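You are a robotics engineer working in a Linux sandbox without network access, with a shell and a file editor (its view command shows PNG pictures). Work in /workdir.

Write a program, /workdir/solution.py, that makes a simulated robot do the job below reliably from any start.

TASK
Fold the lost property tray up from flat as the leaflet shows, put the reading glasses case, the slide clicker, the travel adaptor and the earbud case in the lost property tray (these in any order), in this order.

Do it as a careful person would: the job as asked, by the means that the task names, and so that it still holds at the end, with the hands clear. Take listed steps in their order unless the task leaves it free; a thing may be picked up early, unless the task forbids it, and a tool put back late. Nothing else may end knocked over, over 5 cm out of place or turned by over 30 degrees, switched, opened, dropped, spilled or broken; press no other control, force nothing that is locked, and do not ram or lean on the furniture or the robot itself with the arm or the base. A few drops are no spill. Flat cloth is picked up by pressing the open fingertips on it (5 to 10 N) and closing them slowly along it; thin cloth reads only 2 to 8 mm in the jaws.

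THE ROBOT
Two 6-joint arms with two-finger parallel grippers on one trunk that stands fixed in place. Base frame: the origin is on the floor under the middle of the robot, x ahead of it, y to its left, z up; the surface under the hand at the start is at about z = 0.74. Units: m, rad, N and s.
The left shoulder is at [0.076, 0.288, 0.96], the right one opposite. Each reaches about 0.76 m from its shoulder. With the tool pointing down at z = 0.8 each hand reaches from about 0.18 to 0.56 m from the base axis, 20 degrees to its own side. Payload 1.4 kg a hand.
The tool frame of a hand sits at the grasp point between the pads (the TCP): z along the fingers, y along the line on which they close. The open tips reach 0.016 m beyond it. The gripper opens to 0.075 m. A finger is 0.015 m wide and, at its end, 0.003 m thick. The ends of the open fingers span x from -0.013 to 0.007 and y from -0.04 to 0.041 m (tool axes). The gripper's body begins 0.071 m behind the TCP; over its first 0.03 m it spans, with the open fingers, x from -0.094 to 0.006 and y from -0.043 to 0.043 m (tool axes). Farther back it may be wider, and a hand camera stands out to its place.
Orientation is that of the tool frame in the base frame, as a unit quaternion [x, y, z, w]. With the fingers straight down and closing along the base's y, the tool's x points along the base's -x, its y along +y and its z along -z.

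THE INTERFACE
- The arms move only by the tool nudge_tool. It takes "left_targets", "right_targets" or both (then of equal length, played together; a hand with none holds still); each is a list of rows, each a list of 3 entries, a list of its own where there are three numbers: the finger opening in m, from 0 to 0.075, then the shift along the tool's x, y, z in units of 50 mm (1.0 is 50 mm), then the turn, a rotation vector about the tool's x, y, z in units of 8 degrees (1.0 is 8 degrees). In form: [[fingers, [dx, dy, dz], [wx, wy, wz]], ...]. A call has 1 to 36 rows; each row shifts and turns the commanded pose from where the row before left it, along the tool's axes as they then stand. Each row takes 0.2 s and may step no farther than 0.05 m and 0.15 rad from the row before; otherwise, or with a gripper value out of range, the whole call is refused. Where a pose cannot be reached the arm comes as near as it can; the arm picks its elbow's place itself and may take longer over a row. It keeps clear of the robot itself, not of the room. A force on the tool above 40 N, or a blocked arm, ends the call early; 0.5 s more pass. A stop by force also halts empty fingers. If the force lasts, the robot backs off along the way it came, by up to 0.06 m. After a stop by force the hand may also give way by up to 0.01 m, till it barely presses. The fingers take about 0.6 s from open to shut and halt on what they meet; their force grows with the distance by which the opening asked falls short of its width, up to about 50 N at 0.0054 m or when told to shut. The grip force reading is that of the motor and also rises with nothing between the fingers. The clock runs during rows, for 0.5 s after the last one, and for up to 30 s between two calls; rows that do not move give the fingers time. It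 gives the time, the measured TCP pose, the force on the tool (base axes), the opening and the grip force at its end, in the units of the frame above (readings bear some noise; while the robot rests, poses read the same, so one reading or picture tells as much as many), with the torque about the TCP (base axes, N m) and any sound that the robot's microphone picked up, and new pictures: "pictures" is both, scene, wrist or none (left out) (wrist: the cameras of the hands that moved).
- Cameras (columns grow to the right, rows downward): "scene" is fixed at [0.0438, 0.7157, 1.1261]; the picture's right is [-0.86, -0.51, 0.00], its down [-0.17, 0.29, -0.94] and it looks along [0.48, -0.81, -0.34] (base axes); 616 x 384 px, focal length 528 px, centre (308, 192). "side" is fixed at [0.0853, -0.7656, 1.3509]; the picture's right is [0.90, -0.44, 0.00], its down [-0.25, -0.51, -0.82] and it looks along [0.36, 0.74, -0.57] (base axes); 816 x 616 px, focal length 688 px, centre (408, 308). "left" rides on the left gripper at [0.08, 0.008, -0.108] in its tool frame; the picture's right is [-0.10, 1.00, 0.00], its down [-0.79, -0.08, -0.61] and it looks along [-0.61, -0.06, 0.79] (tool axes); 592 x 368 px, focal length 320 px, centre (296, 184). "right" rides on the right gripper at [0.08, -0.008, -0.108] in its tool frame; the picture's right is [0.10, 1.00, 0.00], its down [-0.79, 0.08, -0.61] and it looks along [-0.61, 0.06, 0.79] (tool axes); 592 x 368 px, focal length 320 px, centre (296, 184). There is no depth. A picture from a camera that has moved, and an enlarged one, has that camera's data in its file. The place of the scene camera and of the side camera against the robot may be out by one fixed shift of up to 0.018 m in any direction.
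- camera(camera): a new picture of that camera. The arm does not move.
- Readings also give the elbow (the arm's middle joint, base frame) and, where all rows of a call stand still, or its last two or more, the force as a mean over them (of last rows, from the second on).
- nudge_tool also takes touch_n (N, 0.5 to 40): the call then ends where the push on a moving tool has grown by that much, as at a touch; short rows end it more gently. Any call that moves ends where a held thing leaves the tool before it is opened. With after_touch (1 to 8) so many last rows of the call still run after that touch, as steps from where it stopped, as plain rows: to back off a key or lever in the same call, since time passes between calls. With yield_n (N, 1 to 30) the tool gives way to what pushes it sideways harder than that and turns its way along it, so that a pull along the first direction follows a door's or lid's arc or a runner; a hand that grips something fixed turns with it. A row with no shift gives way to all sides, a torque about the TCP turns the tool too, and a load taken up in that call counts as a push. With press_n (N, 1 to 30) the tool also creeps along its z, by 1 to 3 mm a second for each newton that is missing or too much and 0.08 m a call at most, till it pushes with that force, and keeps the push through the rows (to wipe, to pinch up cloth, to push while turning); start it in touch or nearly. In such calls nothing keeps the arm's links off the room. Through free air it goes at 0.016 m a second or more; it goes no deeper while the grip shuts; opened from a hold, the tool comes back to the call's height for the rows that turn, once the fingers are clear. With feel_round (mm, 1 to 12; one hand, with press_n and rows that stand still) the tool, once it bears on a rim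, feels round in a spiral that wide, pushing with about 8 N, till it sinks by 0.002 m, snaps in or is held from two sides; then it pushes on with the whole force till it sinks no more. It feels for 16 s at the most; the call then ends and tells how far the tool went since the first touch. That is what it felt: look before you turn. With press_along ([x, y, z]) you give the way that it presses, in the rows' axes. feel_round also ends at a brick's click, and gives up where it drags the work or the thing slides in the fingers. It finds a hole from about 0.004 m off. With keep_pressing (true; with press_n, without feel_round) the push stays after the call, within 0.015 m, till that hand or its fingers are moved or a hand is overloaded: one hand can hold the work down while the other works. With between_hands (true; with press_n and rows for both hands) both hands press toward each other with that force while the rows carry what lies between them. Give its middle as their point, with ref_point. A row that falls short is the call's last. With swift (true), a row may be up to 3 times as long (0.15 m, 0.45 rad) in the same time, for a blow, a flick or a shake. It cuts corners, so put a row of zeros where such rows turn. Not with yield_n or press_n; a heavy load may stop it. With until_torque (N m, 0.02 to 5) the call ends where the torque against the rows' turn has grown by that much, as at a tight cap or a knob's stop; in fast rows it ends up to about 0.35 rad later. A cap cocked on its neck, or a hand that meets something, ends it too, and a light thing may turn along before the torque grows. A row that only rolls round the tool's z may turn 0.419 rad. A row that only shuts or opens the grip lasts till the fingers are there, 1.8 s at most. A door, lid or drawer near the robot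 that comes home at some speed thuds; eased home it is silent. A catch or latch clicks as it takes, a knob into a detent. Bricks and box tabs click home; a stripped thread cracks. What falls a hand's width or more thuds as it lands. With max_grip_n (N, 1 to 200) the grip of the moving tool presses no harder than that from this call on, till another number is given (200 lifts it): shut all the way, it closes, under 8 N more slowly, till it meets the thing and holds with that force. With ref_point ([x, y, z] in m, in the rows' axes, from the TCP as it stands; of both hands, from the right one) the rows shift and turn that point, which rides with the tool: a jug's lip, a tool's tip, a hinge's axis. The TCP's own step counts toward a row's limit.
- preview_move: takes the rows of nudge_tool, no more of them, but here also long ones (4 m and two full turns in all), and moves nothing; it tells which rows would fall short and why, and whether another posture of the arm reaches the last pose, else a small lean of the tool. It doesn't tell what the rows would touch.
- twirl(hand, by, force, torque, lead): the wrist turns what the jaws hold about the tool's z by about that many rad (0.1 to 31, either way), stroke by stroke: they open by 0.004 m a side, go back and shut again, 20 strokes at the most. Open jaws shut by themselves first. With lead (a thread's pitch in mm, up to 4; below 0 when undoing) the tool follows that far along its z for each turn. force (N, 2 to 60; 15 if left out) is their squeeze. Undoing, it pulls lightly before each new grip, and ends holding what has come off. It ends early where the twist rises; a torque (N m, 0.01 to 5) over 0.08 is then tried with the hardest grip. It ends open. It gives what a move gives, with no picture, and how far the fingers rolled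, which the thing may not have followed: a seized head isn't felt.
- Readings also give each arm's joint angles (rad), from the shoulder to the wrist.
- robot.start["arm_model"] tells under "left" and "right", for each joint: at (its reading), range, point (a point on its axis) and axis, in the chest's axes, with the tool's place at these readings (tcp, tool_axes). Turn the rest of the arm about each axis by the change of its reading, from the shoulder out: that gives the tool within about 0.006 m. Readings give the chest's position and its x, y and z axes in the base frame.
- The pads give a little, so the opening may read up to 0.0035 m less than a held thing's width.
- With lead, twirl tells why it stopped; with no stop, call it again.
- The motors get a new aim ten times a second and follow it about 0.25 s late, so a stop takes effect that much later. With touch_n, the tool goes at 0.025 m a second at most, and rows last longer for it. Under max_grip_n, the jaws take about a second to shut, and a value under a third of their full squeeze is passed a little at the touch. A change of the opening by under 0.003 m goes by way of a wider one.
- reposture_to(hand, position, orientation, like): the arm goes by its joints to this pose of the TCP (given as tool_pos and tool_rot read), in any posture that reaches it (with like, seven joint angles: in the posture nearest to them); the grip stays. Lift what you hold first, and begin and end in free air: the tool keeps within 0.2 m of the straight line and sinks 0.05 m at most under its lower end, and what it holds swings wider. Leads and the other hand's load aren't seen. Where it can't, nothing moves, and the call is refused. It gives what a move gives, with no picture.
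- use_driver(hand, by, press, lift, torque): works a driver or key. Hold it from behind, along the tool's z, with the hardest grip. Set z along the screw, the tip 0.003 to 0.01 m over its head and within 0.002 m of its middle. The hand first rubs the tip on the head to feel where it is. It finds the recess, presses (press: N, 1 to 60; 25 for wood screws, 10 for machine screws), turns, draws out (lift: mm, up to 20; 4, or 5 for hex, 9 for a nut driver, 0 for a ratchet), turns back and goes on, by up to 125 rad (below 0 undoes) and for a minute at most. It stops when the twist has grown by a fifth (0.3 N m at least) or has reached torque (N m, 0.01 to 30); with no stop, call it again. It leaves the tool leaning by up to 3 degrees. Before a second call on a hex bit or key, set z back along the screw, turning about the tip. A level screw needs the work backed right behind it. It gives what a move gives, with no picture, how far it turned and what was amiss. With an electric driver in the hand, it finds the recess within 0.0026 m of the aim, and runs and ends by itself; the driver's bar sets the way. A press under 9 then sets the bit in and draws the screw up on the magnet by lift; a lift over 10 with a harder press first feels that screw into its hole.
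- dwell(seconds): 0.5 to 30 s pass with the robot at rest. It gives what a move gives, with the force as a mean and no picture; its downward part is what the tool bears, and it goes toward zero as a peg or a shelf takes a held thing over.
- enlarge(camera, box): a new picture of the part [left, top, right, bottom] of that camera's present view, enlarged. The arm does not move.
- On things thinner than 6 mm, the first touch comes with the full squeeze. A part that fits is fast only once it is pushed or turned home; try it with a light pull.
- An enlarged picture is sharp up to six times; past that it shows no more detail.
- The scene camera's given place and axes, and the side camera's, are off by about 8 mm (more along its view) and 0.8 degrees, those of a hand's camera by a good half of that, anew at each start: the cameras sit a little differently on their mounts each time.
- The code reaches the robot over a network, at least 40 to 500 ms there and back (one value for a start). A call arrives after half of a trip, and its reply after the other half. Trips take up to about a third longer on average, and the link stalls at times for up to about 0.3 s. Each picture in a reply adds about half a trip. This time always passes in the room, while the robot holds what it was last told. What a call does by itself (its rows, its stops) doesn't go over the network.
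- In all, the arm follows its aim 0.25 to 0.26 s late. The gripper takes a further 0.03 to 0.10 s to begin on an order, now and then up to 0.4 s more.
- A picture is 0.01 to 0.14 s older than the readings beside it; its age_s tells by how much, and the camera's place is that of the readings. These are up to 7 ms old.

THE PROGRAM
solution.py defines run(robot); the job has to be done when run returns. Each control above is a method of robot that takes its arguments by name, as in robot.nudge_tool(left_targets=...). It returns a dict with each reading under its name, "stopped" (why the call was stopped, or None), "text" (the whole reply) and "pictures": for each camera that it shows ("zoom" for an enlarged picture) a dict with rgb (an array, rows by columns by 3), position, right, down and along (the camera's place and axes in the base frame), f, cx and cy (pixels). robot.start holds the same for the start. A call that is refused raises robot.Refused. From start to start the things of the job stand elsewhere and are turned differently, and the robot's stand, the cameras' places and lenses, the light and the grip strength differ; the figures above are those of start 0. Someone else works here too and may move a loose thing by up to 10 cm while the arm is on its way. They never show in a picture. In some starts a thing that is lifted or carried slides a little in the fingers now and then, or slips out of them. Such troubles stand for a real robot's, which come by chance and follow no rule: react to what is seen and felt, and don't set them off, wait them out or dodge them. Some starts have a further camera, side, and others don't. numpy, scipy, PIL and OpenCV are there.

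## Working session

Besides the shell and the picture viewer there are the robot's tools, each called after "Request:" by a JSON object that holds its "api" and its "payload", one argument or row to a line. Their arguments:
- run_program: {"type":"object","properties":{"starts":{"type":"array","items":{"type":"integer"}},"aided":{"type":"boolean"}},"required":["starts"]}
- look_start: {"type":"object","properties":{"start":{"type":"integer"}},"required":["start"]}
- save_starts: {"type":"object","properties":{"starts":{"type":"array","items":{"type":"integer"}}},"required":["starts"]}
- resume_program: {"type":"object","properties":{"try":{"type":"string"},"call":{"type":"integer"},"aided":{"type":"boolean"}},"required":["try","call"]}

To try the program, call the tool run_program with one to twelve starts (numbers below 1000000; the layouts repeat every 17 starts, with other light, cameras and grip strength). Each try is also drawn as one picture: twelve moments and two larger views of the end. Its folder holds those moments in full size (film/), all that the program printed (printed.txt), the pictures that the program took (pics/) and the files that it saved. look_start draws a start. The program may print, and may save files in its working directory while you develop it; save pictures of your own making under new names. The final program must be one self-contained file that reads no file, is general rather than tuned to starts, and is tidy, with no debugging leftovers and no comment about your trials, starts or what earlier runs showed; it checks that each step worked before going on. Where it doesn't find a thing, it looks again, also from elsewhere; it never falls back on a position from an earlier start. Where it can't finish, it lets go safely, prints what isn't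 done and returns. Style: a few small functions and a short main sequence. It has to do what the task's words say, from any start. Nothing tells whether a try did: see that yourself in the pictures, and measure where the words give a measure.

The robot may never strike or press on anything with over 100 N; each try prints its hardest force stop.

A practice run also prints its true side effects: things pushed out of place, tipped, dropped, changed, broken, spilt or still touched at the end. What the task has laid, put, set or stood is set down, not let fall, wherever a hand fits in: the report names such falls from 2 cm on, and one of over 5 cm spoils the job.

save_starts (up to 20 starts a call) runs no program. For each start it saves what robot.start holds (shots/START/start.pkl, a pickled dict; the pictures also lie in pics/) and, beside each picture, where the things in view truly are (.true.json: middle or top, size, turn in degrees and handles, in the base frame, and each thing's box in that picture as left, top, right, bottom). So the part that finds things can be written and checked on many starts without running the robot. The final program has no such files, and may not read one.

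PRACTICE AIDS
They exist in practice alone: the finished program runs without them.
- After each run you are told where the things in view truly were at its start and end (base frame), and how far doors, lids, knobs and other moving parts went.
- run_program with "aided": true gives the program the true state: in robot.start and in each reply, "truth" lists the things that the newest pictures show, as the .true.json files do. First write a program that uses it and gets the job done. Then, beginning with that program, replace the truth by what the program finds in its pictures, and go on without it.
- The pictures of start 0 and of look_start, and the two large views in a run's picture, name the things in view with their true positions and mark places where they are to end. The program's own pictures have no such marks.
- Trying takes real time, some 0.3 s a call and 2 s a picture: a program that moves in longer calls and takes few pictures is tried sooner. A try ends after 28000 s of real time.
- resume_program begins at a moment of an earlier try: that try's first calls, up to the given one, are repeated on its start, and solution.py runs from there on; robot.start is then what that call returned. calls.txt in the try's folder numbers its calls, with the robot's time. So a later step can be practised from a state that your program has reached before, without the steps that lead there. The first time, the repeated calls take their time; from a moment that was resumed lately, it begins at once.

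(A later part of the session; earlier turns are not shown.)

```bash
cd /workdir/final; cat c_fold.py
```

```text
# ---------------------------------------------------------------- holding and sliding the tray

class Holder:
    """One hand's shut fingertips, pressed on the tray to keep it in place."""

    def __init__(self, rig, arm, spot, force, axes=None):
        self.rig, self.arm = rig, arm
        axes = tool_axes(0, 12, -27 * arm.side) if axes is None else axes
        self.load = rig.at((*spot, 0), axes, None, push=-force * UP).load
        rig.swing(arm, rig.at((*spot, 0.1), axes, 0.002), max_grip_n=200)
        rig.go(arm, rig.at((*spot, 0.018), axes, None))
        rig.go(arm, rig.at((*spot, 0.004), axes, None, push=-3 * UP), step=0.005)
        self.press()

    def press(self):
        """Takes the push up again if a stop has ended it."""
        if self.arm.load[2] > self.load[2] + 1:
            self.rig.go(self.arm, Way(*self.arm.true(), None, self.load))

    def leave(self):
        self.rig.go(self.arm, Way(*self.arm.true()))
        self.rig.rise(self.arm, 0.1)
        self.rig.home()


def dragging(rig, arm, spot, push=0):
    """The shut fingertips on a point of the tray, leant away from the shoulder as far as the reach asks."""
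    point = rig.world(*spot)
    outward = (point - arm.pivots[1])[:2]
    lean = np.clip(200 * (norm(outward) - 0.38), 0, 35) * outward / norm(outward)
    axes = tool_axes(-15 * arm.side, lean[0], lean[1] - 8 * arm.side)
    return Way(point - axes @ TIP, axes, 0.004, np.r_[-push * UP, 0, 0, 0])


def follow(rig, ways, biases, tolerance):
    """To the ways, pushing more or less till the hands are there."""
    for _ in range(8):
        before = {arm: arm.true()[0] for arm in ways}
        rig.go_all({arm: [way._replace(load=way.load + biases[arm])] for arm, way in ways.items()}, step=0.015)
        if all([arm.lean_into(biases[arm], way.point, before[arm], tolerance, 10) for arm, way in ways.items()]):
            return


def drag(rig, target):
    """Slides the tray to a pose under the fingertips of both hands."""
    start, x = rig.pose.copy(), np.clip(0.44 - rig.pose[0], -0.04, 0)
    spots = {arm: (x, arm.side * (0.07 if rig.folds.get(('outer', arm.side), 0) > 30 else 0.205)) for arm in rig.arms}
    rig.swing_all({arm: dragging(rig, arm, (*spot, 0.1)) for arm, spot in spots.items()}, max_grip_n=200)
    rig.go_all({arm: [dragging(rig, arm, (*spot, 0.012)), dragging(rig, arm, (*spot, 0.003), 9)]
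                for arm, spot in spots.items()}, step=0.02)
    spots, biases = {arm: rig.tip(arm) for arm in rig.arms}, {arm: np.zeros(6) for arm in rig.arms}
    n = int(np.ceil(max(norm((target - start)[:2]) / 0.025, abs(target[2] - start[2]) / 8)))
    for i in range(1, n + 1):
        rig.pose = start + (target - start) * i / n
        follow(rig, {arm: dragging(rig, arm, spot, 9) for arm, spot in spots.items()}, biases,
               0.005 if i == n else 0.012)
    rig.go_all({arm: [Way(*arm.true())] for arm in rig.arms})
    rig.go_all({arm: [Way(arm.goal[0] + 0.09 * UP, arm.goal[1])] for arm in rig.arms})
    rig.home()


def work_pose(rig, x):
    return np.array([x, np.clip(rig.pose[1], -0.04, 0.04), 0])


def centre(rig, arm, x, slack):
    """Brings the tray square before the robot, x ahead of it."""
    for _ in range(4):
        target = work_pose(rig, x)
        if (np.abs(target - rig.pose) < [slack, 0.02, 5]).all():
            return
        rig.home(arm)
        drag(rig, target)
        observe(rig, [overview(rig, arm)])
    if abs(x - rig.pose[0]) > slack + 0.01:
        raise Failed('the tray does not slide into place')


class Flap:
    """One hand at a crease while the other holds the tray down.

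    A stance is (u, z, lean, gap, inward, down, moment): the outer fingertip u mm outside the crease and z mm
    up, the fingers leant inward and gap mm apart, pushing with so many N and N m.
    """

    def __init__(self, holder, arm, hinge, out, pitch=0):
        self.holder, self.rig, self.arm, self.pitch = holder, holder.rig, arm, pitch
        self.hinge, self.out = np.array([*hinge, 0.0]), np.array([*out, 0.0])
        self.yaw, self.edge = (-90 * arm.side, 0.005) if out[0] else (0, 0)
        self.outer = np.sign(tool_axes(self.yaw)[:, 1] @ self.out)
        self.bias, self.level = np.zeros(6), 1.5

    def way(self, u, z, lean, gap, inward=0, down=0, moment=0):
        way = self.rig.at(self.hinge + (u * self.out + (z + self.level) * UP) / 1000,
                          tool_axes(self.yaw, *-lean * self.out[:2]) @ rot_y(-self.pitch), gap / 1000,
                          TIP + [self.edge, self.outer * gap / 2000, 0],
                          -inward * self.out - down * UP, moment * np.cross(self.out, UP))
        return way._replace(load=way.load + self.bias)

    def tip(self):
        tip = 1000 * (self.rig.tip(self.arm, TIP + [self.edge, self.outer * self.arm.width / 2, 0]) - self.hinge)
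        return tip @ self.out, tip[2] - self.level

    def go(self, *stances, **options):
        self.holder.press()
        return self.rig.go(self.arm, *[self.way(*stance) for stance in stances], **options)

    def follow(self, *stances, tolerance=0.004, tries=2, limit=4):
        """Through the stances, pushing more or less till the hand is at each."""
        for stance in stances:
            for _ in range(tries):
                before = self.arm.true()[0]
                self.go(stance, step=0.015)
                if self.arm.lean_into(self.bias, self.way(*stance).point, before, tolerance, limit):
                    break

    def catch_edge(self, u, margin, push, lean, gap):
        """Feels for the table outside a flat edge u mm out, and slides in against it; False if it is missed."""
        outside = u + margin
        self.rig.swing(self.arm, self.way(outside + 2, 60, lean, gap), max_grip_n=200)
        self.go((outside + 1, 12, lean, gap))
        self.go((outside, 0, lean, gap, 0, 3), (outside, 0, lean, gap, 0, 9), step=0.004)
        if abs(self.tip()[1]) > 14:
            return False
        self.level += self.tip()[1]
        pushes = zip(push + np.array([0, 0, 1, 1, 1, 0]), (8, 8, 7, 5, 5, 3))
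        self.go(*[(u, 0, lean, gap, inward, down) for inward, down in pushes], step=0.01, hold=1)
        return self.tip()[0] > u - 15

    def withdraw(self, least_u=0):
        self.bias[:] = 0
        (u, z), gap = self.tip(), 1000 * max(self.arm.gap, self.arm.width + 0.006)
        self.go((u, z + 20, 0, min(gap, 75)), (max(u, least_u), max(z + 50, 110), 0, min(gap, 75)), max_grip_n=200)


def arc(radius, angle, lean, gap, along, across):
    """The stance on a circle round the crease, pushing toward the crease and along the circle."""
    return (radius * cos(angle), radius * sin(angle), lean, gap,
            along * cos(angle) + across * sin(angle), along * sin(angle) - across * cos(angle))


# ---------------------------------------------------------------- the long walls

def lever(rig, a):
    """Lifts the blank by one long wall's edge while the other wall is held flat, which starts both creases."""
    arm, rest = rig.arm_at(a * rig.pose[1]), rig.folds.get(('wall', a), 0)
    other, radius = rig.other(arm), 1000 * (2 * FLOOR_X + WALL * cos(rest))
    holder = Holder(rig, other, (-0.094 * a, 0.02 * other.side), 17,
                    tool_axes(-90 * other.side, 3 * a) @ rot_y(-22 if a > 0 else -32))
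    flap = Flap(holder, arm, (-FLOOR_X * a, 0.03 * arm.side), (a, 0), 28 if a > 0 else 20)

    def lifted(angle, along, across):
        stances = [arc(radius - 1 - angle / 20, angle, lean, 65, along, across)
                   for lean in np.linspace(4 + angle ** 2 / 220, 4, 5)]
        return next((stance for stance in stances if arm.reaches(flap.way(*stance), 0.04)), stances[-1])

    if rest < 5:
        held, stages = flap.catch_edge(radius, 10, 5.5, 4, 65), ((5, 10, 16), (24, 31), (37,))
    else:
        rig.swing(arm, flap.way(radius + 14, 60, 4, 65))
        flap.go((radius + 14, 8, 4, 65), (radius + 12, 2, 4, 65, 0, 3), step=0.015)
        held, stages = flap.go((radius, 2, 4, 65, 4.5, 3), hold=2), ((5, 10, 16), (24, 32), (40,), (47, 54))
    for angles in stages:
        held = (held and flap.go(*[lifted(k, 5.5 - k / 100, 0.5 + 0.03 * k) for k in angles], step=0.014)
                and np.hypot(*flap.tip()) > radius - 17)
    if held:
        flap.go(*[lifted(k, 2, 0) for k in (44, 34, 26) if k < stages[-1][-1]], arc(radius + 22, 20, 4, 65, 0, 0))
    flap.withdraw(170)
    holder.leave()


def lever_x(rig):
    return max(np.clip(rig.pose[0] - 0.035, 0.395, 0.41), rig.bounds[0] + 0.121)


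def start_walls(rig):
    """Levers both long walls up till their edges can be gripped."""
    arm, x = rig.arm_at(rig.pose[1]), lever_x(rig)
    for attempt in range(10):
        near, far = rig.folds.get(NEAR, 0), rig.folds.get(FAR, 0)
        if min(near - 2.5, far) > 10 - max(attempt - 4, 0):
            return
        centre(rig, arm, x, 0.009)
        a = -1 if near > 5 and far < 10 else 1
        lever(rig, a)
        look(rig, arm, (NEAR, FAR), [(near, far), (18, far) if a > 0 else (near, 18)])
    raise Failed('the long walls do not lift')


class WallGrip:
    """One hand across a long wall, with the inner fingertip in the crease and the outer one at the edge."""

    def __init__(self, rig, arm, a):
        self.rig, self.arm, self.a = rig, arm, a
        self.hinge, self.out = np.array([a * FLOOR_X, 0.095 * arm.side, 0]), np.array([a, 0.0, 0.0])
        self.yaw, self.pitch = -90 * arm.side, rot_y(-15 if a > 0 else -25)
        self.inner = -np.sign(tool_axes(self.yaw)[:, 1] @ self.out)
        self.anchor()

    def finger(self, gap):
        return TIP + [0.005, self.inner * gap / 2, 0]

    def way(self, inset, z, roll, gap, down=0, moment=0):
        return self.rig.at(self.hinge - inset * self.out + z * UP, tool_axes(self.yaw, roll * self.a) @ self.pitch,
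                           gap, self.finger(gap), -down * UP, moment * np.cross(self.out, UP))

    def roll(self):
        return np.degrees(np.arcsin((self.arm.true()[1] @ self.pitch.T)[:, 2] @ rot_z(self.rig.pose[2]) @ self.out))

    def anchor(self):
        point, self.axes = self.arm.true()
        self.pivot = point + self.axes @ self.finger(self.arm.width)

    def lean(self, roll, gap, down, at=0, inward=0, width=None, axes=None):
        """Rolled about the inner fingertip where it now stands, pressing on a point `at` outside it."""
        out = rot_z(self.rig.pose[2]) @ self.out
        axes = rot(np.cross(out, UP) * np.radians(roll)) @ (self.axes if axes is None else axes)
        finger, force = axes @ self.finger(self.arm.width if width is None else width), -inward * out - down * UP
        return Way(self.pivot - finger, axes, gap, np.r_[force, np.cross(finger + at * out, force)])

    def go(self, *ways, **options):
        done = self.rig.go(self.arm, *ways, **options)
        self.anchor()
        return done


def wall_angle(grip):
    """Looks at the wall from afar and, unless it stands up already, from where the hand will come down."""
    rig, arm, wall = grip.rig, grip.arm, ('wall', grip.a)
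    wide = overview(rig, arm, grip.hinge[0] / 2)
    observe(rig, [wide], [wall], [(15,), (30,), (50,), (75,)])
    close = grip.way(0.016, 0.03 + WALL * sin(max(rig.folds[wall], 0)), 0, OPEN)
    if rig.folds[wall] <= 73 and arm.solve(close) is not None:
        rig.swing(arm, grip.way(0.03, 0.08, 6, OPEN))
        observe(rig, [wide, rig.photo(arm, close)], [wall], [(rig.folds[wall],)], 0.12)
    return rig.folds[wall]


def seize_wall(grip, angle):
    """Sets one fingertip into the crease and shuts the other pad on the wall's free edge."""
    rig, arm, stops = grip.rig, grip.arm, grip.rig.stops
    span, z = WALL * cos(angle) + 0.001, 0.018 + WALL * sin(max(angle, 0))
    gap = min(OPEN, span + 0.018)
    rig.swing(arm, grip.way(0.008, z + 0.05, 5, gap), max_grip_n=200)
    grip.go(grip.way(0.008, z, 0, gap), hold=1)
    rig.settle(arm)
    grip.go(grip.way(0.008, 0.008, 0, gap))
    grip.go(grip.way(0.008, 0.004, 0, gap, 8), step=0.01)
    grip.go(grip.lean(0, gap, 19, 0.003))
    if rig.stops > stops:
        return False
    gaps = np.linspace(gap, span - 0.0048, int((gap - span + 0.0048) / 0.0033) + 1)[1:]
    grip.go(*[grip.lean(0, k, 19, 0.003, width=k) for k in gaps], hold=2, max_grip_n=10)
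    grip.go(grip.lean(0, 0, 19), hold=2, max_grip_n=11)
    return rig.stops == stops and (angle > 20 or arm.width > span - 0.007)


def roll_wall(grip, top, narrowest):
    """Rolls the hand about its inner fingertip, which carries the wall's edge up."""
    upright = grip.axes
    for start in range(0, top, 15):
        rolls = np.unique(np.minimum(start + np.arange(2.5, 16, 2.5), top))
        ways = [grip.lean(k, 0, 19 - min(k / 4, 9), -0.005 - 0.0002 * k, 1, axes=upright) for k in rolls]
        squeeze = min(10 + rolls[-1] / 5, 15 + rolls[-1] / 100)
        if not grip.go(*ways, turn=0.08, hold=1, max_grip_n=squeeze) or grip.arm.width < narrowest:
            return


def release_wall(grip):
    roll = max(grip.roll(), 0)
    grip.go(grip.lean(-0.3 * roll, OPEN, min(12, -grip.arm.load[2]), width=0.07), turn=0.13, hold=1, max_grip_n=200)
    grip.go(grip.lean(-0.4 * roll, OPEN, 3))
    grip.rig.rise(grip.arm, 0.06, OPEN)


def pinch_wall(grip):
    """Shuts the fingers till the wall lies flat between them."""
    for _ in range(5):
        if 0.007 < grip.arm.width < 0.045:
            grip.go(grip.lean(0, 0, 12, -0.005, width=grip.arm.width - 0.006), hold=2, max_grip_n=26)
    return 0.001 < grip.arm.width < 0.01


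def overfold_wall(grip, top):
    """Folds the pinched wall far past upright and holds it there, since the card springs back."""
    upright, roll = grip.way(0, 0, 0, 0).axes, grip.roll()
    while 20 < top and roll < top:
        roll = min(roll + 16, top)
        if not grip.go(grip.lean(roll, 0, 12, -0.042 - 0.00035 * roll, axes=upright), turn=0.07, max_grip_n=200):
            top, roll = roll - 8, roll - 16
    grip.rig.robot.dwell(seconds=15 if grip.a > 0 else 30)
    grip.go(grip.lean(10, 0, 8, -0.02, axes=upright), grip.lean(-10, 0, 4, axes=upright))
    grip.go(grip.way(0.02, 0.012, -5, 0.05), hold=2, max_grip_n=200)
    grip.rig.rise(grip.arm, 0.06)


def raise_wall(rig, arm, a):
    grip, x = WallGrip(rig, arm, a), 0.39 if a > 0 else max(0.41, rig.bounds[0] + 0.118)
    for _ in range(10):
        centre(rig, arm, x, 0.013)
        angle = wall_angle(grip)
        if angle > 73:
            return
        top = next((k for k in range(62 if a > 0 else 48, 30, -2)
                    if arm.solve(grip.way(0, 0.003, k, 0, 14, 0.7)) is not None), 30)
        held = seize_wall(grip, angle)
        if held:
            roll_wall(grip, top, 0.044 if angle < 17 else 0.02)
        if held and angle > 27 and pinch_wall(grip):
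            overfold_wall(grip, top)
        else:
            release_wall(grip)
    raise Failed('a long wall does not stay up')


def raise_long_walls(rig):
    start_walls(rig)
    arm = rig.arm_at(rig.pose[1])
    raise_wall(rig, arm, 1)
    raise_wall(rig, arm, -1)
    rig.home(arm)


# ---------------------------------------------------------------- the ears

def end_x(rig):
    return max(0.405, rig.bounds[0] + 0.1)


def fold_ear(rig, arm, ear):
    """Pinches an ear and swings it in, well past square; False if the fingers did not get it."""
    a, side, start, wall = ear[1], arm.side, rig.folds.get(ear, 0), max(rig.folds['wall', ear[1]], 50)
    splay, last = 0.038 * cos(wall) / sin(wall), start + 8

    def way(angle, gap, z=0.03, out=0):
        return rig.at((a * (FLOOR_X + out - 0.055 * sin(angle)), side * (0.12 + 0.055 * cos(angle)), z),
                      tool_axes(side * np.clip(a * (angle - 90), -100, 78)), gap)

    rig.swing(arm, way(start, 0.05, 0.12, splay))
    done = (rig.go(arm, way(start, 0.05, out=splay), hold=1) and rig.go(arm, way(last, 0, out=splay / 2), hold=4)
            and 0.001 < arm.width < 0.007)
    if done:
        done = rig.go(arm, *[way(angle, 0) for angle in np.linspace(last, 152, 9)[1:]], turn=0.13)
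        rig.go(arm, *[way(angle, 0) for angle in (130, 110, 88)], turn=0.13)
        last, rig.folds[ear] = 88, 75
    rig.go(arm, way(last, 0.03, out=splay / 2), hold=1)
    rig.go(arm, way(last, 0.03, 0.11))
    return done


def fold_ear_pair(rig, arm):
    ears, other = [('ear', a, arm.side) for a in (-1, 1)], rig.other(arm)
    for angles in ((0,), (0, 40, 75), (75,), (0,), (0, 40, 75)):
        look(rig, arm, ears, [(angle,) * len(ears) for angle in angles])
        centre(rig, arm, end_x(rig), 0.025)
        stops, holder = rig.stops, Holder(rig, other, (0, 0.045 * other.side), 13)
        while ears and rig.stops == stops and fold_ear(rig, arm, ears[0]):
            ears.pop(0)
        holder.leave()
        if not ears:
            return
    raise Failed('an ear does not fold in')


def fold_ears(rig):
    for arm in rig.arms:
        fold_ear_pair(rig, arm)


# ---------------------------------------------------------------- the end walls

def tip_onto_end(rig, arm):
    """Tips the tray by its near wall onto the end flap, so that the flap's edge stays a little off the table."""
    def way(z, gap):
        return rig.at((-0.079, arm.side * (0.083 + z / 7), z), tool_axes(-90 * arm.side) @ rot_y(-8), gap)

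    rig.swing(arm, way(0.09, 0.045), max_grip_n=200)
    if rig.go(arm, way(0.018, 0.045), hold=1) and rig.go(arm, way(0.018, 0), hold=4) and 0.001 < arm.width < 0.007:
        (point, axes), pivot = arm.true(), rig.world(0, arm.side * FLOOR_Y, 0)
        hinge = rot_z(rig.pose[2]) @ [-arm.side, 0, 0]
        for angles, hold in (((0, 8, 16, 22), 2), ((12, 6, 3, 1, 0), 1)):
            rig.go(arm, *[Way(pivot + rot(hinge * np.radians(k)) @ (point - pivot), rot(hinge * np.radians(k)) @ axes,
                              0, min(k, 15) * np.r_[-0.55 * UP, 0.035 * hinge]) for k in angles], turn=0.06, hold=hold)
    rig.go(arm, Way(*arm.true(), 0.03), hold=2)
    rig.rise(arm, 0.08)
    rig.folds['outer', arm.side] = 4


def buckle_end(flap):
    """Lifts the end by its edge and folds it back at the wall's top; False if the edge gets away."""
    if not flap.catch_edge(109.7, 16.3, 6, 10, 60):
        return False
    flap.hinge += flap.out * (flap.tip()[0] - 114.5) / 1000
    for stances, least in (((arc(113, 9, 10, 60, 6.5, 1), arc(112, 16, 10, 60, 6.5, 0.5)), 100),
                           ((arc(108, 22, 10, 60, 6.5, 0), arc(101, 27, 8, 60, 6.5, -0.5)), 86)):
        if not flap.go(*stances, step=0.01) or np.hypot(*flap.tip()) < least:
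            return False
    flap.go((66, 50, 4, 60, 3, 2), step=0.01)
    flap.go((48, 52, 6, 60, 3, 3), step=0.01)
    flap.go((35, 43, 10, 60, 2, 4), step=0.01, hold=3)
    flap.go((50, 56, 8, 60), (66, 58, 8, 60), (100, 52, 25, 50), (94, 20, 42, 36))
    return True


def raise_end(flap):
    """Wedges a fingertip under the end wall and stands it up against the ears."""
    flap.go((72, 3, 42, 36), (69, 0, 42, 36, 0, 6), step=0.01)
    flap.go((57, 0, 42, 36, 5, 4), (57, 0, 42, 36, 6, 2), step=0.01, hold=1)
    flap.go(arc(58, 10, 42, 36, 6, 2), arc(57, 22, 42, 44, 5, 3), step=0.01)
    flap.go(arc(55, 34, 40, 54, 3, 3), arc(53, 48, 34, 60, 0, 3), step=0.012)
    flap.follow(arc(52, 68, 22, 60, 0, 2.5), (6, 50, 6, 62, 2.5), tolerance=0.003, limit=1.5)
    flap.bias[:] = 0
    flap.go((30, 62, 4, 62), (62, 75, 4, 70), (70, 122, 4, 70))


def roll_inner_wall(flap):
    """Pushes the inner wall over the ears and down with the inner finger; False if that does not reach the floor."""
    def inner(u, z, inward=0, down=0, gap=54):
        return u + gap, z, 0, gap, inward, down, down * gap / 1000

    flap.pitch = 10
    flap.go(inner(70, 118), inner(70, 82), inner(30, 82))
    flap.go(inner(-4, 80, 0.7, 0.7), inner(-27, 65, 0.5, 2), step=0.015)
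    flap.follow(inner(-37, 49, 0, 4, 46), tolerance=0.003, limit=2)
    flap.follow(inner(-36, 35, 0, 5, 41), inner(-34, 18, 0, 5, 38), limit=3)
    flap.go(inner(-33, 3, 0, 5, 37), hold=2, step=0.01)
    return flap.tip()[1] < 14


def squeeze_end(flap):
    """Shuts the fingers on the end's two walls; False if they do not lie together."""
    for _ in range(2):
        gaps = [gap for gap in (32, 27, 22) if gap < 1000 * flap.arm.width] + [18]
        if flap.go(*[(3, 3, 0, gap, 0, 3, 0.25) for gap in gaps], hold=1):
            break
    for _ in range(2):
        if flap.go((3, 3, 0, 0, 0, 3, 0.1), hold=5):
            break
    flap.bias[:] = 0
    return 0.006 < flap.arm.width < 0.012


def seat_tabs(flap, clicks):
    """Pinches the end and draws it down till both tabs have clicked, then presses its top flat."""
    rig, middle = flap.rig, flap.tip()[0] - 500 * flap.arm.width
    for z, squeeze in ((28, 24), (22, 7), (14, 14), (30, 10), (20, 19), (26, 7), (16, 10), (34, 14)):
        if rig.clicks >= clicks + 2:
            break
        flap.go((middle + 9, 6, 0, 18), hold=2, max_grip_n=200)
        flap.follow((middle + 9, z, 0, 18))
        flap.go((middle, z, 0, 0), hold=7, max_grip_n=squeeze)
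        for down in (14, 19, 23, 27):
            if rig.clicks < clicks + 2:
                flap.go((middle, z - 5, 0, 0, 0, down), hold=2, step=0.004)
        flap.go((middle, z - 5, 0, 0, 0, 3))
        flap.bias[:] = 0
        flap.go((middle + 9, z - 5, 0, 18), hold=2, max_grip_n=200)
    if rig.clicks < clicks + 2:
        return False
    flap.go((middle + 9, 8, 0, 18), hold=2)
    flap.go((middle + 9, 70, 0, 18))
    flap.go((middle - 1, 66, 0, 1), hold=2)
    flap.follow((middle - 1, 62, 0, 1), tolerance=0.002, tries=4)
    flap.go((middle - 1, 55, 0, 1, 0, 3), step=0.005, hold=1)
    flap.go((middle - 1, 52, 0, 1, 0, 22), step=0.005, hold=2)
    flap.go((middle - 1, 60, 0, 1))
    return True


def lock_end(flap):
    clicks = flap.rig.clicks
    for _ in range(3):
        locked = roll_inner_wall(flap) and squeeze_end(flap) and seat_tabs(flap, clicks)
        flap.withdraw()
        if locked:
            return
    raise Failed('the tabs of an end wall do not click')


def fold_end(rig, arm):
    creases, other = [(part, arm.side) for part in ('outer', 'top', 'inner')], rig.other(arm)
    for attempt in range(5):
        if attempt == 2:
            clear_way(rig)
        look(rig, arm, creases[:1], [(0,), (8,)])
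        centre(rig, arm, end_x(rig), 0.025)
        tip_onto_end(rig, arm)
        holder = Holder(rig, other, (0, 0.045 * other.side), 16)
        flap = Flap(holder, arm, (0, FLOOR_Y * arm.side), (0, arm.side))
        if buckle_end(flap):
            raise_end(flap)
            lock_end(flap)
            rig.folds.update(zip(creases, (90, 88, 92)))
            return holder.leave()
        flap.withdraw()
        holder.leave()
    raise Failed('an end wall does not lift')


def fold_ends(rig):
    for arm in rig.arms:
        fold_end(rig, arm)
```

```bash
cd /workdir/final; cat d_items.py; cat overlay.py verbose.py
```

```text
# ---------------------------------------------------------------- the things

# A hold is the array (x, y, z, yaw, pitch, roll) of a hand on a thing; z is the height of the thing's bottom.
LIFT = np.array([0, 0, 1.0, 0, 0, 0])
CARRY_HEIGHT = 0.085
FOUND = 0.3


def holding(hold, gap=None, down=0):
    x, y, z, yaw, pitch, roll = hold
    return Way(np.array([x, y, TABLE + z + 0.02 + 0.035 * abs(sin(roll))]),
               rot_z(yaw) @ rot(np.radians([roll, -pitch, 0])) @ DOWN, gap, np.r_[-down * UP, 0, 0, 0])


def peering(hold, name):
    """Above a hold and so far behind it that the whole thing is in the picture."""
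    back = ITEMS[name].size[0] / 2 - 0.025 + 0.0011 * max(hold[4], 0)
    return holding(hold + [-back * cos(hold[3]), -back * sin(hold[3]), 0.09, 0, 0, 0], OPEN)


def bearing(arm, spot):
    return np.degrees(np.arctan2(*(spot[:2] - arm.pivots[1][:2])[::-1]))


def within_reach(arm, hold):
    return arm.reaches(holding(hold)) and arm.reaches(holding(hold + CARRY_HEIGHT * LIFT))


def in_tray(rig, spot):
    return (np.abs(rig.local(np.r_[spot[:2], 0])[:2]) < [FLOOR_X - 0.008, FLOOR_Y - 0.015]).all()


def choose_hold(rig, arm, name):
    """The easiest hold across a thing's width."""
    x, y, turn = spot = rig.spots[name]
    z, ahead, easy = 2 * HALF_CARD * in_tray(rig, spot), bearing(arm, spot), 20 if x > 0.5 else 10
    holds = [np.array([x, y, z, yaw, pitch, roll]) for yaw in turn + np.array([-180, 0, 180]) if abs(yaw) < 150
             for pitch in (-10, 0, 10, 20, 30, 40, 50) for roll in (0, 8, -8, 16, -16, 24, -24)]
    for hold in sorted(holds, key=lambda h: abs(h[3] - ahead) / 8 + abs(h[4] - easy) + 2.5 * abs(h[5])):
        if within_reach(arm, hold) and arm.reaches(peering(hold, name), 0.03):
            return hold
    raise Failed(f'the {name} is out of reach')


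def sight(rig, name, spot, half):
    """Looks for a thing round a spot; True if it is there."""
    arm = rig.arm_at(spot[1])
    rig.home(rig.other(arm))
    pic = rig.photo(arm, safe_view(arm, np.r_[spot[:2], TABLE], 0.28, bearing(arm, spot)))
    score, seen = candidates([pic], name, spot[:2], (half, half), on_card=in_tray(rig, spot))[0]
    if score > FOUND:
        rig.spots[name] = seen
    return score > FOUND


def search(rig, name, sides):
    """Tries the likeliest places in the pictures of both sides, and then the tray."""
    places = [place for arm, pics in zip(rig.arms, sides)
              for place in candidates(pics, name, (0.47, 0.33 * arm.side), (0.3, 0.33), count=3)]
    for score, spot in sorted(places, key=lambda place: -place[0]):
        if score > 0.1 and sight(rig, name, spot, 0.04):
            return True
    return sight(rig, name, rig.pose, 0.12)


def find(rig, name):
    """Brings a thing's spot up to date."""
    if name in rig.spots and sight(rig, name, rig.spots[name], 0.13):
        return
    for _ in range(2):
        rig.home()
        if search(rig, name, [side_views(rig, arm) for arm in rig.arms]):
            return
    raise Failed(f'the {name} was not found')


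def holds_item(arm, name):
    return min(ITEMS[name].size) - 0.008 < arm.width < ITEMS[name].size[1] + 0.008


def aim_at(rig, arm, name):
    """The hold on a thing as seen from just above it, or None if it is no longer there."""
    for _ in range(3):
        spot, hold = rig.spots[name], choose_hold(rig, arm, name)
        pic = rig.photo(arm, peering(hold, name))
        score, seen = candidates([pic], name, spot[:2], (0.05, 0.05), 0.002, 4, in_tray(rig, spot))[0]
        if score < FOUND:
            return None
        rig.spots[name], turn = seen, (seen[2] - spot[2] + 90) % 180 - 90
        if norm(seen[:2] - spot[:2]) < 0.016 and abs(turn) < 15:
            return hold + [*(seen[:2] - spot[:2]), 0, turn, 0, 0]
    return None


def lower(rig, arm, hold, tolerance, down=0):
    """Down to a hold; False if the hand is kept higher than that."""
    way = holding(hold, None, down)
    return rig.go(arm, way, step=0.012, hold=1) and arm.true()[0][2] < way.point[2] + tolerance


def open_and_rise(rig, arm):
    rig.go(arm, Way(*arm.true(), min(OPEN, arm.width + 0.011)), hold=3, max_grip_n=200)
    rig.rise(arm, max(0.02, TABLE + 0.13 - arm.goal[0][2]))


def pick(rig, arm, name):
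    """Grips a thing and lifts it; gives the hold, or None with the hand empty and clear."""
    hold, (_, width, height) = aim_at(rig, arm, name), ITEMS[name].size
    if hold is None:
        return None
    rig.go(arm, holding(hold + 0.09 * LIFT, min(OPEN, width + 0.03)), holding(hold + (height + 0.012) * LIFT), hold=1)
    rig.settle(arm, 0.002)
    if lower(rig, arm, hold, 0.009) and rig.go(arm, holding(hold, 0), hold=6, max_grip_n=28) and holds_item(arm, name):
        rig.go(arm, holding(hold + CARRY_HEIGHT * LIFT), step=0.02)
        if holds_item(arm, name):
            return hold
    open_and_rise(rig, arm)
    return None


def carry(rig, arm, hold, place):
    """From above one hold to above another; False if the hand does not get there."""
    rig.go(arm, *[holding(way + CARRY_HEIGHT * LIFT) for way in np.linspace(hold, place, 7)[1:]], step=0.02, hold=1)
    rig.settle(arm, 0.002)
    return norm(arm.true()[0] - holding(place + CARRY_HEIGHT * LIFT).point) < 0.015


def set_down(rig, arm, name, hold, place, entry=None):
    """Carries a held thing over and sets it down; False if it is lost on the way or meets something."""
    entry = place if entry is None else entry
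    if (carry(rig, arm, hold, entry) and holds_item(arm, name) and lower(rig, arm, entry + 0.032 * LIFT, 0.012)
            and lower(rig, arm, place + 0.015 * LIFT, 0.012) and lower(rig, arm, place, 0.017, 3)):
        rig.spots[name] = place[[0, 1, 3]]
        open_and_rise(rig, arm)
        return True
    if holds_item(arm, name):
        rig.go(arm, Way(np.r_[arm.true()[0][:2], holding(place + CARRY_HEIGHT * LIFT).point[2]], arm.goal[1]))
    else:
        rig.spots[name] = np.r_[arm.true()[0][:2], 0]
        open_and_rise(rig, arm)
    return False


def swept(rig, points):
    """Which points of the table the blank, or a hand at its ends, may pass over in the folding."""
    hit = np.zeros(points.shape[:-1], bool)
    for goal in (work_pose(rig, 0.39), work_pose(rig, lever_x(rig))):
        for pose in np.linspace(rig.pose, goal, 6):
            x, y = np.moveaxis(np.abs((points - pose[:2]) @ rot_z(pose[2])[:2, :2]), -1, 0)
            hit |= (x < 0.14) & (y < 0.205) | (x < 0.09) & (y < 0.245)
        hit |= (x < 0.07) & (y < 0.29)
    return hit


def footprint(name, spot, margin=0.0):
    half = np.array(ITEMS[name].size[:2]) / 2 + margin
    points = np.array([(u, v) for u in np.linspace(-1, 1, 41) for v in np.linspace(-1, 1, 21)])
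    return points * half @ rot_z(spot[2])[:2, :2].T + spot[:2]


def free_place(rig, arm, name, pitch):
    """A hold on free table on the hand's side, away from the tray and the other things."""
    cell, corner, (near, right, left) = 0.005, np.array([0.15, -0.7]), rig.bounds
    grid = table_grid(corner, (110, 280), cell)[..., :2]
    x, y = grid[..., 0], grid[..., 1]
    taken = swept(rig, grid) | (x < near) | (y < right) | (y > left)
    for other, spot in rig.spots.items():
        cells = ((footprint(other, spot, 0.012) - corner) / cell).round().astype(int)
        taken[tuple(np.clip(cells, 0, np.array(taken.shape) - 1).T)] |= other != name
    room = cell * cv2.distanceTransform(np.uint8(~taken), cv2.DIST_L2, 5)
    cost = 0.1 * np.hypot(x - 0.38, y - 0.38 * arm.side) - np.minimum(room, ITEMS[name].size[0] / 2 + 0.035)
    usable = (room > 0.04) & (x > 0.26) & (x < 0.52) & (y * arm.side > 0.2)
    for spot in grid[usable][np.argsort(cost[usable])][::3]:
        place = np.array([*spot, 0, bearing(arm, spot), pitch, 0])
        if within_reach(arm, place):
            return place
    raise Failed(f'there is no room to put the {name} aside')


def put_aside(rig, arm, name, hold):
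    """Sets a held thing on free table or, failing that, back where it was taken from."""
    place = free_place(rig, arm, name, hold[4])
    if not set_down(rig, arm, name, hold, place) and holds_item(arm, name):
        if not set_down(rig, arm, name, place, hold) and holds_item(arm, name):
            raise Failed(f'the {name} cannot be set down')


def clear_way(rig):
    """Finds the table's edges and the things, and puts those aside that lie in the way of the folding."""
    sides = [side_views(rig, arm) for arm in rig.arms]
    rig.bounds = table_bounds(sum(sides, []))
    for name in ITEMS:
        if not search(rig, name, sides):
            find(rig, name)
    for name in ITEMS:
        for _ in range(5):
            if not swept(rig, footprint(name, rig.spots[name])).any():
                break
            arm = rig.arm_at(rig.spots[name][1])
            rig.home()
            hold = pick(rig, arm, name)
            if hold is not None:
                put_aside(rig, arm, name, hold)
            find(rig, name)
    rig.home()
    look(rig, rig.arm_at(rig.pose[1]))


def tray_view(rig, arm):
    rig.home()
    pic = rig.photo(arm, safe_view(arm, rig.world(0, 0.04 * arm.side, 0), 0.28, -70 * arm.side))
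    observe(rig, [pic], doubt=0.3)
    return pic


def stow(rig, name):
    """Sets one thing down at its place in the tray, going in where there is most room."""
    for _ in range(7):
        arm = rig.arm_at(rig.spots[name][1])
        tray_view(rig, arm)
        find(rig, name)
        hold = pick(rig, arm, name) if arm is rig.arm_at(rig.spots[name][1]) else None
        if hold is None:
            continue
        slot = np.array(ITEMS[name].slot)
        place, entry = (np.r_[rig.world(*spot, 0)[:2], 2 * HALF_CARD, rig.pose[2] - 90 * arm.side, hold[4], 0]
                        for spot in (slot, slot * (0.6 if ITEMS[name].size[0] > 0.1 else 1)))
        if hold[4] <= 20 and within_reach(arm, place):
            if set_down(rig, arm, name, hold, place, entry):
                return
            if holds_item(arm, name):
                carry(rig, arm, entry, hold)
        if holds_item(arm, name):
            put_aside(rig, arm, name, hold)
    raise Failed(f'the {name} cannot be put in')


def missing_items(rig):
    """The things that neither hand's camera sees in the tray."""
    missing = list(ITEMS)
    for arm in rig.arms:
        pic = tray_view(rig, arm)
        for name in missing[:]:
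            score, spot = candidates([pic], name, rig.pose[:2], (0.07, 0.11), on_card=True)[0]
            if score > FOUND and in_tray(rig, spot):
                missing.remove(name)
    return missing


def fill_tray(rig):
    missing = list(ITEMS)
    for _ in range(3):
        for name in missing:
            stow(rig, name)
        missing = missing_items(rig)
        if not missing:
            return
    raise Failed('not in the tray: ' + ', '.join(missing))


# ---------------------------------------------------------------- the job

def let_go(rig):
    """Sets down whatever a hand holds, opens the fingers and takes the hands clear."""
    for arm in rig.arms:
        try:
            if arm.gap == 0 and arm.width > 0.015:
                point, axes = arm.true()
                rig.go(arm, Way(np.r_[point[:2], TABLE + 0.02], axes), step=0.01, touch_n=12)
            open_and_rise(rig, arm)
            rig.home(arm)
        except (Failed, rig.robot.Refused) as trouble:
            print(f'The {arm.name} hand is not clear: {trouble}')


STEPS = (('find the blank', survey),
         ('make room for the folding', clear_way),
         ('fold the long walls up', raise_long_walls),
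         ('fold the ears in', fold_ears),
         ('fold the end walls up and lock them', fold_ends),
         ('put the things in the tray', fill_tray))


def run(robot):
    rig = Rig(robot)
    for i, (_, step) in enumerate(STEPS):
        try:
            step(rig)
        except (Failed, robot.Refused) as trouble:
            let_go(rig)
            print(f'Stopped: {trouble}. Not done:', '; '.join(label for label, _ in STEPS[i:]))
            return
    rig.home()
    print('The tray is folded and the four things are in it.')


# ======== development overlay ========
import pickle, inspect, builtins, time as _time
np.set_printoptions(precision=3,suppress=True,linewidth=200)
LOG=open('log.txt','w'); TRUTH={}; CALLS=[0]; RIG=[None]
def log(*a): LOG.write(' '.join(map(str,a))+'\n'); LOG.flush()
def print(*a): log(*a); builtins.print(*a)
def where(): return '<'.join(f'{f.function}:{f.lineno}' for f in inspect.stack()[2:] if f.function not in('go','go_all','swing','swing_all','play','follow','run','<module>','run_path','w','f') and 'solution' in f.filename)[:60]
def note(r):
    for t in r.get('truth',[]): TRUTH[t['name'].replace('lost property tray','').strip() or 'tray']=t
class Count:
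    def __init__(s,robot): s.robot=robot; s.start=robot.start; s.Refused=robot.Refused; note(s.start)
    def __getattr__(s,k):
        def f(**kw):
            CALLS[0]+=1; r=getattr(s.robot,k)(**kw); note(r)
            if r.get('heard'): log('  SOUND',r['heard'],where())
            short=[r[k] for k in r if 'out of reach' in k or 'short' in k]
            if r.get('stopped') or short: log('  STOP',CALLS[0],(r['stopped'] or '').split('): ')[-1][:45],str(short)[:50] if short else '',where())
            return r
        return f
def tkey(k):
    flip=(TRUTH['tray']['yaw']-RIG[0].pose[2])%360>180; w=k.split()
    a={'back':'N','front':'F'} if not flip else {'back':'F','front':'N'}; b={'right':'L','left':'R'} if not flip else {'right':'R','left':'L'}
    if w[-1]=='ear': return 'e'+a[w[1]]+b[w[0]]
    if len(w)==2: return a[w[0]]
    return {'outer':'o','wall':'t','inner':'i'}[w[1]]+b[w[0]]
def state(only=''):
    if 'tray' not in TRUTH: return ''
    g=RIG[0]; t=TRUTH['tray']; d=g.local(np.array(t['centre']))*1000
    return ' '.join(sorted(f"{tkey(k)}={t['now']:.0f}" for k,t in TRUTH.items() if 'now' in t and abs(t['now'])>1.5 and tkey(k)[0] in (only or 'FNeoti')))+f" |{d[0]:.0f},{d[1]:.0f},{(t['yaw']-g.pose[2])%180-90:.0f}"+(f" tilt {t['tilt']}" if t['tilt'] else '')
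def ckpt(name):
    g=RIG[0]; pickle.dump(({k:v for k,v in g.__dict__.items() if k not in('robot','reply','arms')},[a.__dict__ for a in g.arms],{k:v for k,v in g.robot.start.items() if k!='pictures'},CALLS[0]),open(name+'.pkl','wb'))
    log('CKPT',name,CALLS[0],f"t={g.reply['time_s']:.0f} real={_time.time()-T0:.0f}")
def resume(robot,path):
    d,arms,st,CALLS[0]=pickle.load(open(path,'rb')); now=robot.start; robot=Count(robot); robot.start=dict(st,pictures={}); g=Rig(robot); g.__dict__.update(d); RIG[0]=g
    for a,k in zip(g.arms,arms): a.__dict__.update(k); a.read(now)
    return g
def trace(name,fmt):
    f=globals()[name]
    def w(*a,**k):
        r=f(*a,**k); m=fmt(r,*a)
        if m: log(m)
        return r
    globals()[name]=w
def off(name,s):
    t=TRUTH.get(name)
    return '' if not t else f"err({(s[0]-t['centre'][0])*1e3:.0f},{(s[1]-t['centre'][1])*1e3:.0f},{(s[2]-t['yaw']-90*(t['size'][1]>t['size'][0])+90)%180-90:.0f})"
W=lambda a:f'{a.width*1e3:.0f}'
T0=_time.time()
trace('calibrate',lambda r,g,p:f'CAL {r} {g.pose}')
trace('table_bounds',lambda r,p:f'table {np.round(r,3)}')
trace('candidates',lambda r,p,n,*a:len(r)==1 and (r[0][0]<0.45 or VERBOSE) and f' {n[:6]} {r[0][0]:.2f} {r[0][1]} {off(n,r[0][1])}')
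trace('fit_tray',lambda r,*a:MISS.append(r[0]))
MISS=[]; VERBOSE=0
def _obs(r,g,*a):
    m=min(MISS); MISS.clear(); return m>0.07 and f'  miss {m:.2f} {where()[:30]}'
trace('observe',_obs)
trace('drag',lambda r,g,t:f'drag {t}')
trace('lever',lambda r,g,a:f'lever {a} x={g.pose[0]:.3f}')
trace('look',lambda r,g,arm,free=(),*a:NEAR in free and f" look N,F {[round(g.folds[k]) for k in free]} {state('FN')}")
trace('wall_angle',lambda r,p:f"wall {p.a} {r:.0f} x={p.rig.pose[0]:.3f} {state('FN')}")
trace('seize_wall',lambda r,p,a:not r and f' seize failed {W(p.arm)}')
trace('pinch_wall',lambda r,p:not r and f' pinch failed {W(p.arm)}')
trace('fold_ear',lambda r,g,a,e:not r and f'ear failed {e}')
trace('buckle_end',lambda r,f:not r and f'buckle failed {np.round(f.tip())}')
trace('roll_inner_wall',lambda r,f:not r and f'roll failed {np.round(f.tip())}')
trace('squeeze_end',lambda r,f:not r and f'squeeze failed {W(f.arm)}')
trace('seat_tabs',lambda r,f,c:f'seat {r} {f.rig.clicks-c} call {CALLS[0]}')
trace('pick',lambda r,g,a,n:f'pick {n[:6]} {r} w{W(a)} g{a.grip} call {CALLS[0]}')
trace('set_down',lambda r,g,a,n,h,p,*e:f'down {n[:6]} {r} {p[:2]}')
trace('lower',lambda r,g,a,h,*k:(not r or VERBOSE) and f'  lower {r} {((a.true()[0]-holding(h).point)*1e3).round()}')
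trace('search',lambda r,g,n,s:not r and f'search failed {n}')
trace('missing_items',lambda r,g:f'missing {r}')
def _step(label,f):
    def w(g):
        RIG[0]=g; f(g); ckpt(f.__name__)
        if TRUTH and f.__name__ not in('survey','clear_way'): g.picture('scene'); log(state())
    return label,w
STEPS=tuple(_step(*s) for s in STEPS); _run=run
def run(robot): _run(Count(robot))
VERBOSE=1
```

```bash
cd /workdir/runs; cat 103_start39/log.txt | head -70; echo ------; cat 103_start44/log.txt | head -60; ls 103_start44/pics | wc -l; cat /workdir/dev/mont.py; cat /workdir/dev/t13.py
```

```text
CAL True [  0.529  -0.029 -21.338]
CKPT survey 13 t=30 real=30
table [ 0.318 -0.612  0.604]
 readin 0.87 [  0.502   0.335 -20.   ] err(13,-0,3)
 slide  0.81 [  0.535  -0.34  -60.   ] err(6,-8,-2)
 earbud 1.03 [  0.373   0.218 -20.   ] err(10,1,-4)
 travel 0.94 [ 0.391 -0.292 80.   ] err(8,-4,-1)
 slide  0.86 [  0.535  -0.336 -58.   ] err(6,-4,0)
  lower True [ 1.  0. -0.]
pick slide  [  0.535  -0.336   0.    -58.     20.      0.   ] w34 g23.9 call 36
  lower True [ 2. -1.  6.]
  lower True [ 1. -1.  6.]
  lower True [-6.  2.  0.]
down slide  True [ 0.405 -0.425]
 slide  0.80 [  0.398  -0.429 -30.   ] err(6,-10,-8)
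 earbud 0.86 [  0.381   0.214 -14.   ] err(18,-3,2)
  lower False [ 1. -2. 20.]
pick earbud None w75 g0.1 call 51
 earbud 1.08 [  0.374   0.159 -20.   ] err(9,-0,-1)
 earbud 0.69 [  0.382   0.155 -14.   ] err(17,-4,5)
  lower True [ 1. -0.  4.]
pick earbud [  0.382   0.155   0.    -14.     10.      0.   ] w47 g25.2 call 61
  lower True [0. 2. 1.]
  lower True [0. 1. 1.]
  lower True [-3.  0.  4.]
down earbud True [0.38  0.415]
 earbud 1.06 [ 0.367  0.411 20.   ] err(11,-1,1)
 travel 0.20 [ 0.391 -0.294 82.   ] err(8,-6,1)
pick travel None w75 g0.0 call 72
 travel 0.92 [ 0.393 -0.293 80.   ] err(10,-5,-1)
 travel 0.16 [ 0.391 -0.293 78.   ] err(8,-5,-3)
pick travel None w75 g0.1 call 76
 travel 0.94 [ 0.392 -0.294 80.   ] err(9,-6,-1)
 travel 0.14 [ 0.39  -0.296 78.   ] err(7,-8,-3)
pick travel None w75 g0.2 call 80
 travel 0.94 [ 0.391 -0.292 80.   ] err(8,-4,-1)
 travel 0.22 [ 0.391 -0.294 82.   ] err(8,-6,1)
pick travel None w75 g0.1 call 84
 travel 0.92 [ 0.39  -0.293 80.   ] err(7,-5,-1)
 travel 0.20 [ 0.39  -0.293 78.   ] err(7,-5,-3)
pick travel None w75 g0.1 call 88
 travel 0.94 [ 0.392 -0.294 80.   ] err(9,-6,-1)
CKPT clear_way 93 t=189 real=198
drag [ 0.439 -0.029  0.   ]
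drag [ 0.439 -0.04   0.   ]
drag [ 0.439 -0.037  0.   ]
lever 1 x=0.444
 look N,F [7, -1] N=7 |-12,3,1
lever -1 x=0.444
 look N,F [11, 14] F=17 N=11 |-12,4,1
lever 1 x=0.445
 look N,F [6, 20] F=22 N=7 |-12,3,1
lever 1 x=0.446
 look N,F [5, 20] F=22 N=7 |-13,3,1
  STOP 207 the force on the tool passed its limit at 40   lever:1024<start_walls:1048<raise_long_walls:1180
lever 1 x=0.447
 look N,F [6, 20] F=22 N=7 |-13,3,1
drag [ 0.439 -0.04   0.   ]
  STOP 235 the force on the tool passed its limit at 40   lever:1024<start_walls:1048<raise_long_walls:1180
lever 1 x=0.444
 look N,F [7, 20] F=22 N=7 |-12,3,1
lever 1 x=0.445
 look N,F [6, 20] F=22 N=7 |-10,1,1
lever 1 x=0.443
 look N,F [6, 20] F=22 N=7 |-12,3,1
lever 1 x=0.444
 look N,F [6, 20] F=22 N=6 |-12,4,1
lever 1 x=0.444
 look N,F [6, 20] F=22 N=6 |-12,4,1
Stopped: the long walls do not lift. Not done: fold the long walls up; fold the ears in; fold the end walls up and lock them; put the things in the tray
------
CAL True [ 0.421 -0.129 -6.794]
CKPT survey 13 t=29 real=28
table [ 0.266 -0.708  0.508]
 readin 0.62 [ 0.664  0.287 70.   ] err(8,0,-9)
 slide  0.79 [  0.445  -0.424 -40.   ] err(8,-2,2)
 earbud 0.11 [  0.472   0.14  -20.   ] err(58,-78,-71)
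 earbud 0.00 [  0.769  -0.682 -20.   ] err(355,-900,-71)
 earbud 0.07 [  0.562   0.104 -30.   ] err(148,-114,-81)
 earbud 0.11 [ 0.439 -0.607 80.   ] err(25,-825,29)
 earbud 0.04 [ 0.304  0.437 40.   ] err(-110,219,-11)
 earbud 0.10 [  0.58   -0.031 -80.   ] err(166,-249,49)
 earbud 0.12 [ 0.538 -0.228 50.   ] err(124,-446,-1)
search failed earbud case
 earbud 0.04 [ 0.298  0.437 70.   ] err(-116,219,19)
 earbud 0.09 [  0.475   0.14  -30.   ] err(61,-78,-81)
 earbud 0.12 [ 0.454 -0.586 30.   ] err(40,-804,-21)
 earbud 0.00 [ 0.751 -0.676  0.   ] err(337,-894,-51)
 earbud 0.07 [  0.553   0.071 -30.   ] err(139,-147,-81)
 earbud 0.09 [ 0.586 -0.01   0.   ] err(172,-228,-51)
 earbud 0.11 [ 0.538 -0.231 50.   ] err(124,-449,-1)
search failed earbud case
 earbud 0.10 [  0.472   0.143 -20.   ] err(58,-75,-71)
 earbud 0.00 [ 0.781 -0.67  50.   ] err(367,-888,-1)
 earbud 0.08 [  0.301   0.473 -90.   ] err(-113,255,39)
 earbud 0.11 [ 0.445 -0.595 40.   ] err(31,-813,-11)
 earbud -0.00 [  0.589  -0.001 -20.   ] err(175,-219,-71)
 earbud 0.08 [  0.589  -0.019 -10.   ] err(175,-237,-61)
 earbud 0.11 [ 0.538 -0.228 60.   ] err(124,-446,9)
search failed earbud case
Stopped: the earbud case was not found. Not done: make room for the folding; fold the long walls up; fold the ears in; fold the end walls up and lock them; put the things in the tray
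110
import sys,cv2,numpy as np
def mont(files,out,cols=3,w=616,labels=None):
    ims=[]
    for i,f in enumerate(files):
        im=cv2.imread(f) if isinstance(f,str) else f
        if im is None: im=np.zeros((100,160,3),np.uint8)
        im=cv2.resize(im,(w,int(im.shape[0]*w/im.shape[1])),interpolation=cv2.INTER_AREA if w<im.shape[1] else cv2.INTER_CUBIC)
        lab=labels[i] if labels else (f[-28:] if isinstance(f,str) else str(i))
        cv2.putText(im,lab,(4,14),0,0.45,(0,255,255),1)
        ims.append(im)
    h=max(i.shape[0] for i in ims)
    ims=[np.pad(i,((0,h-i.shape[0]),(0,0),(0,0))) for i in ims]
    while len(ims)%cols: ims.append(np.zeros_like(ims[0]))
    cv2.imwrite(out,np.vstack([np.hstack(ims[i:i+cols]) for i in range(0,len(ims),cols)]))
if __name__=='__main__':
    mont(sys.argv[4:],sys.argv[1],int(sys.argv[2]),int(sys.argv[3]))
__name__='x'; import pickle,glob,json,sys
for f in('vis','core'): exec(open(f'/workdir/dev/{f}.py').read())
def load(d):
    st=pickle.load(open(d+'/cal.pkl','rb'))[2]; arms={n:Arm(n,st) for n in('left','right')}; D=pickle.load(open(d+'/items.pkl','rb'))
    for p in D: p['arm']=arms[p['arm']]; p['arm'].tint,p['arm'].blind,p['arm'].err=p['tint'],p['blind'],p['err']
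    from PIL import Image
    for n,a in arms.items(): a.blind=gripper_mask([{'rgb':np.array(Image.open(f))[...,:3]} for f in sorted(glob.glob(d+f'/pics/*_{n}.png'))[1:6]])
    return D
ALL={d[-2:]:load(d) for d in sorted(glob.glob('/workdir/runs/102_*'))}
```

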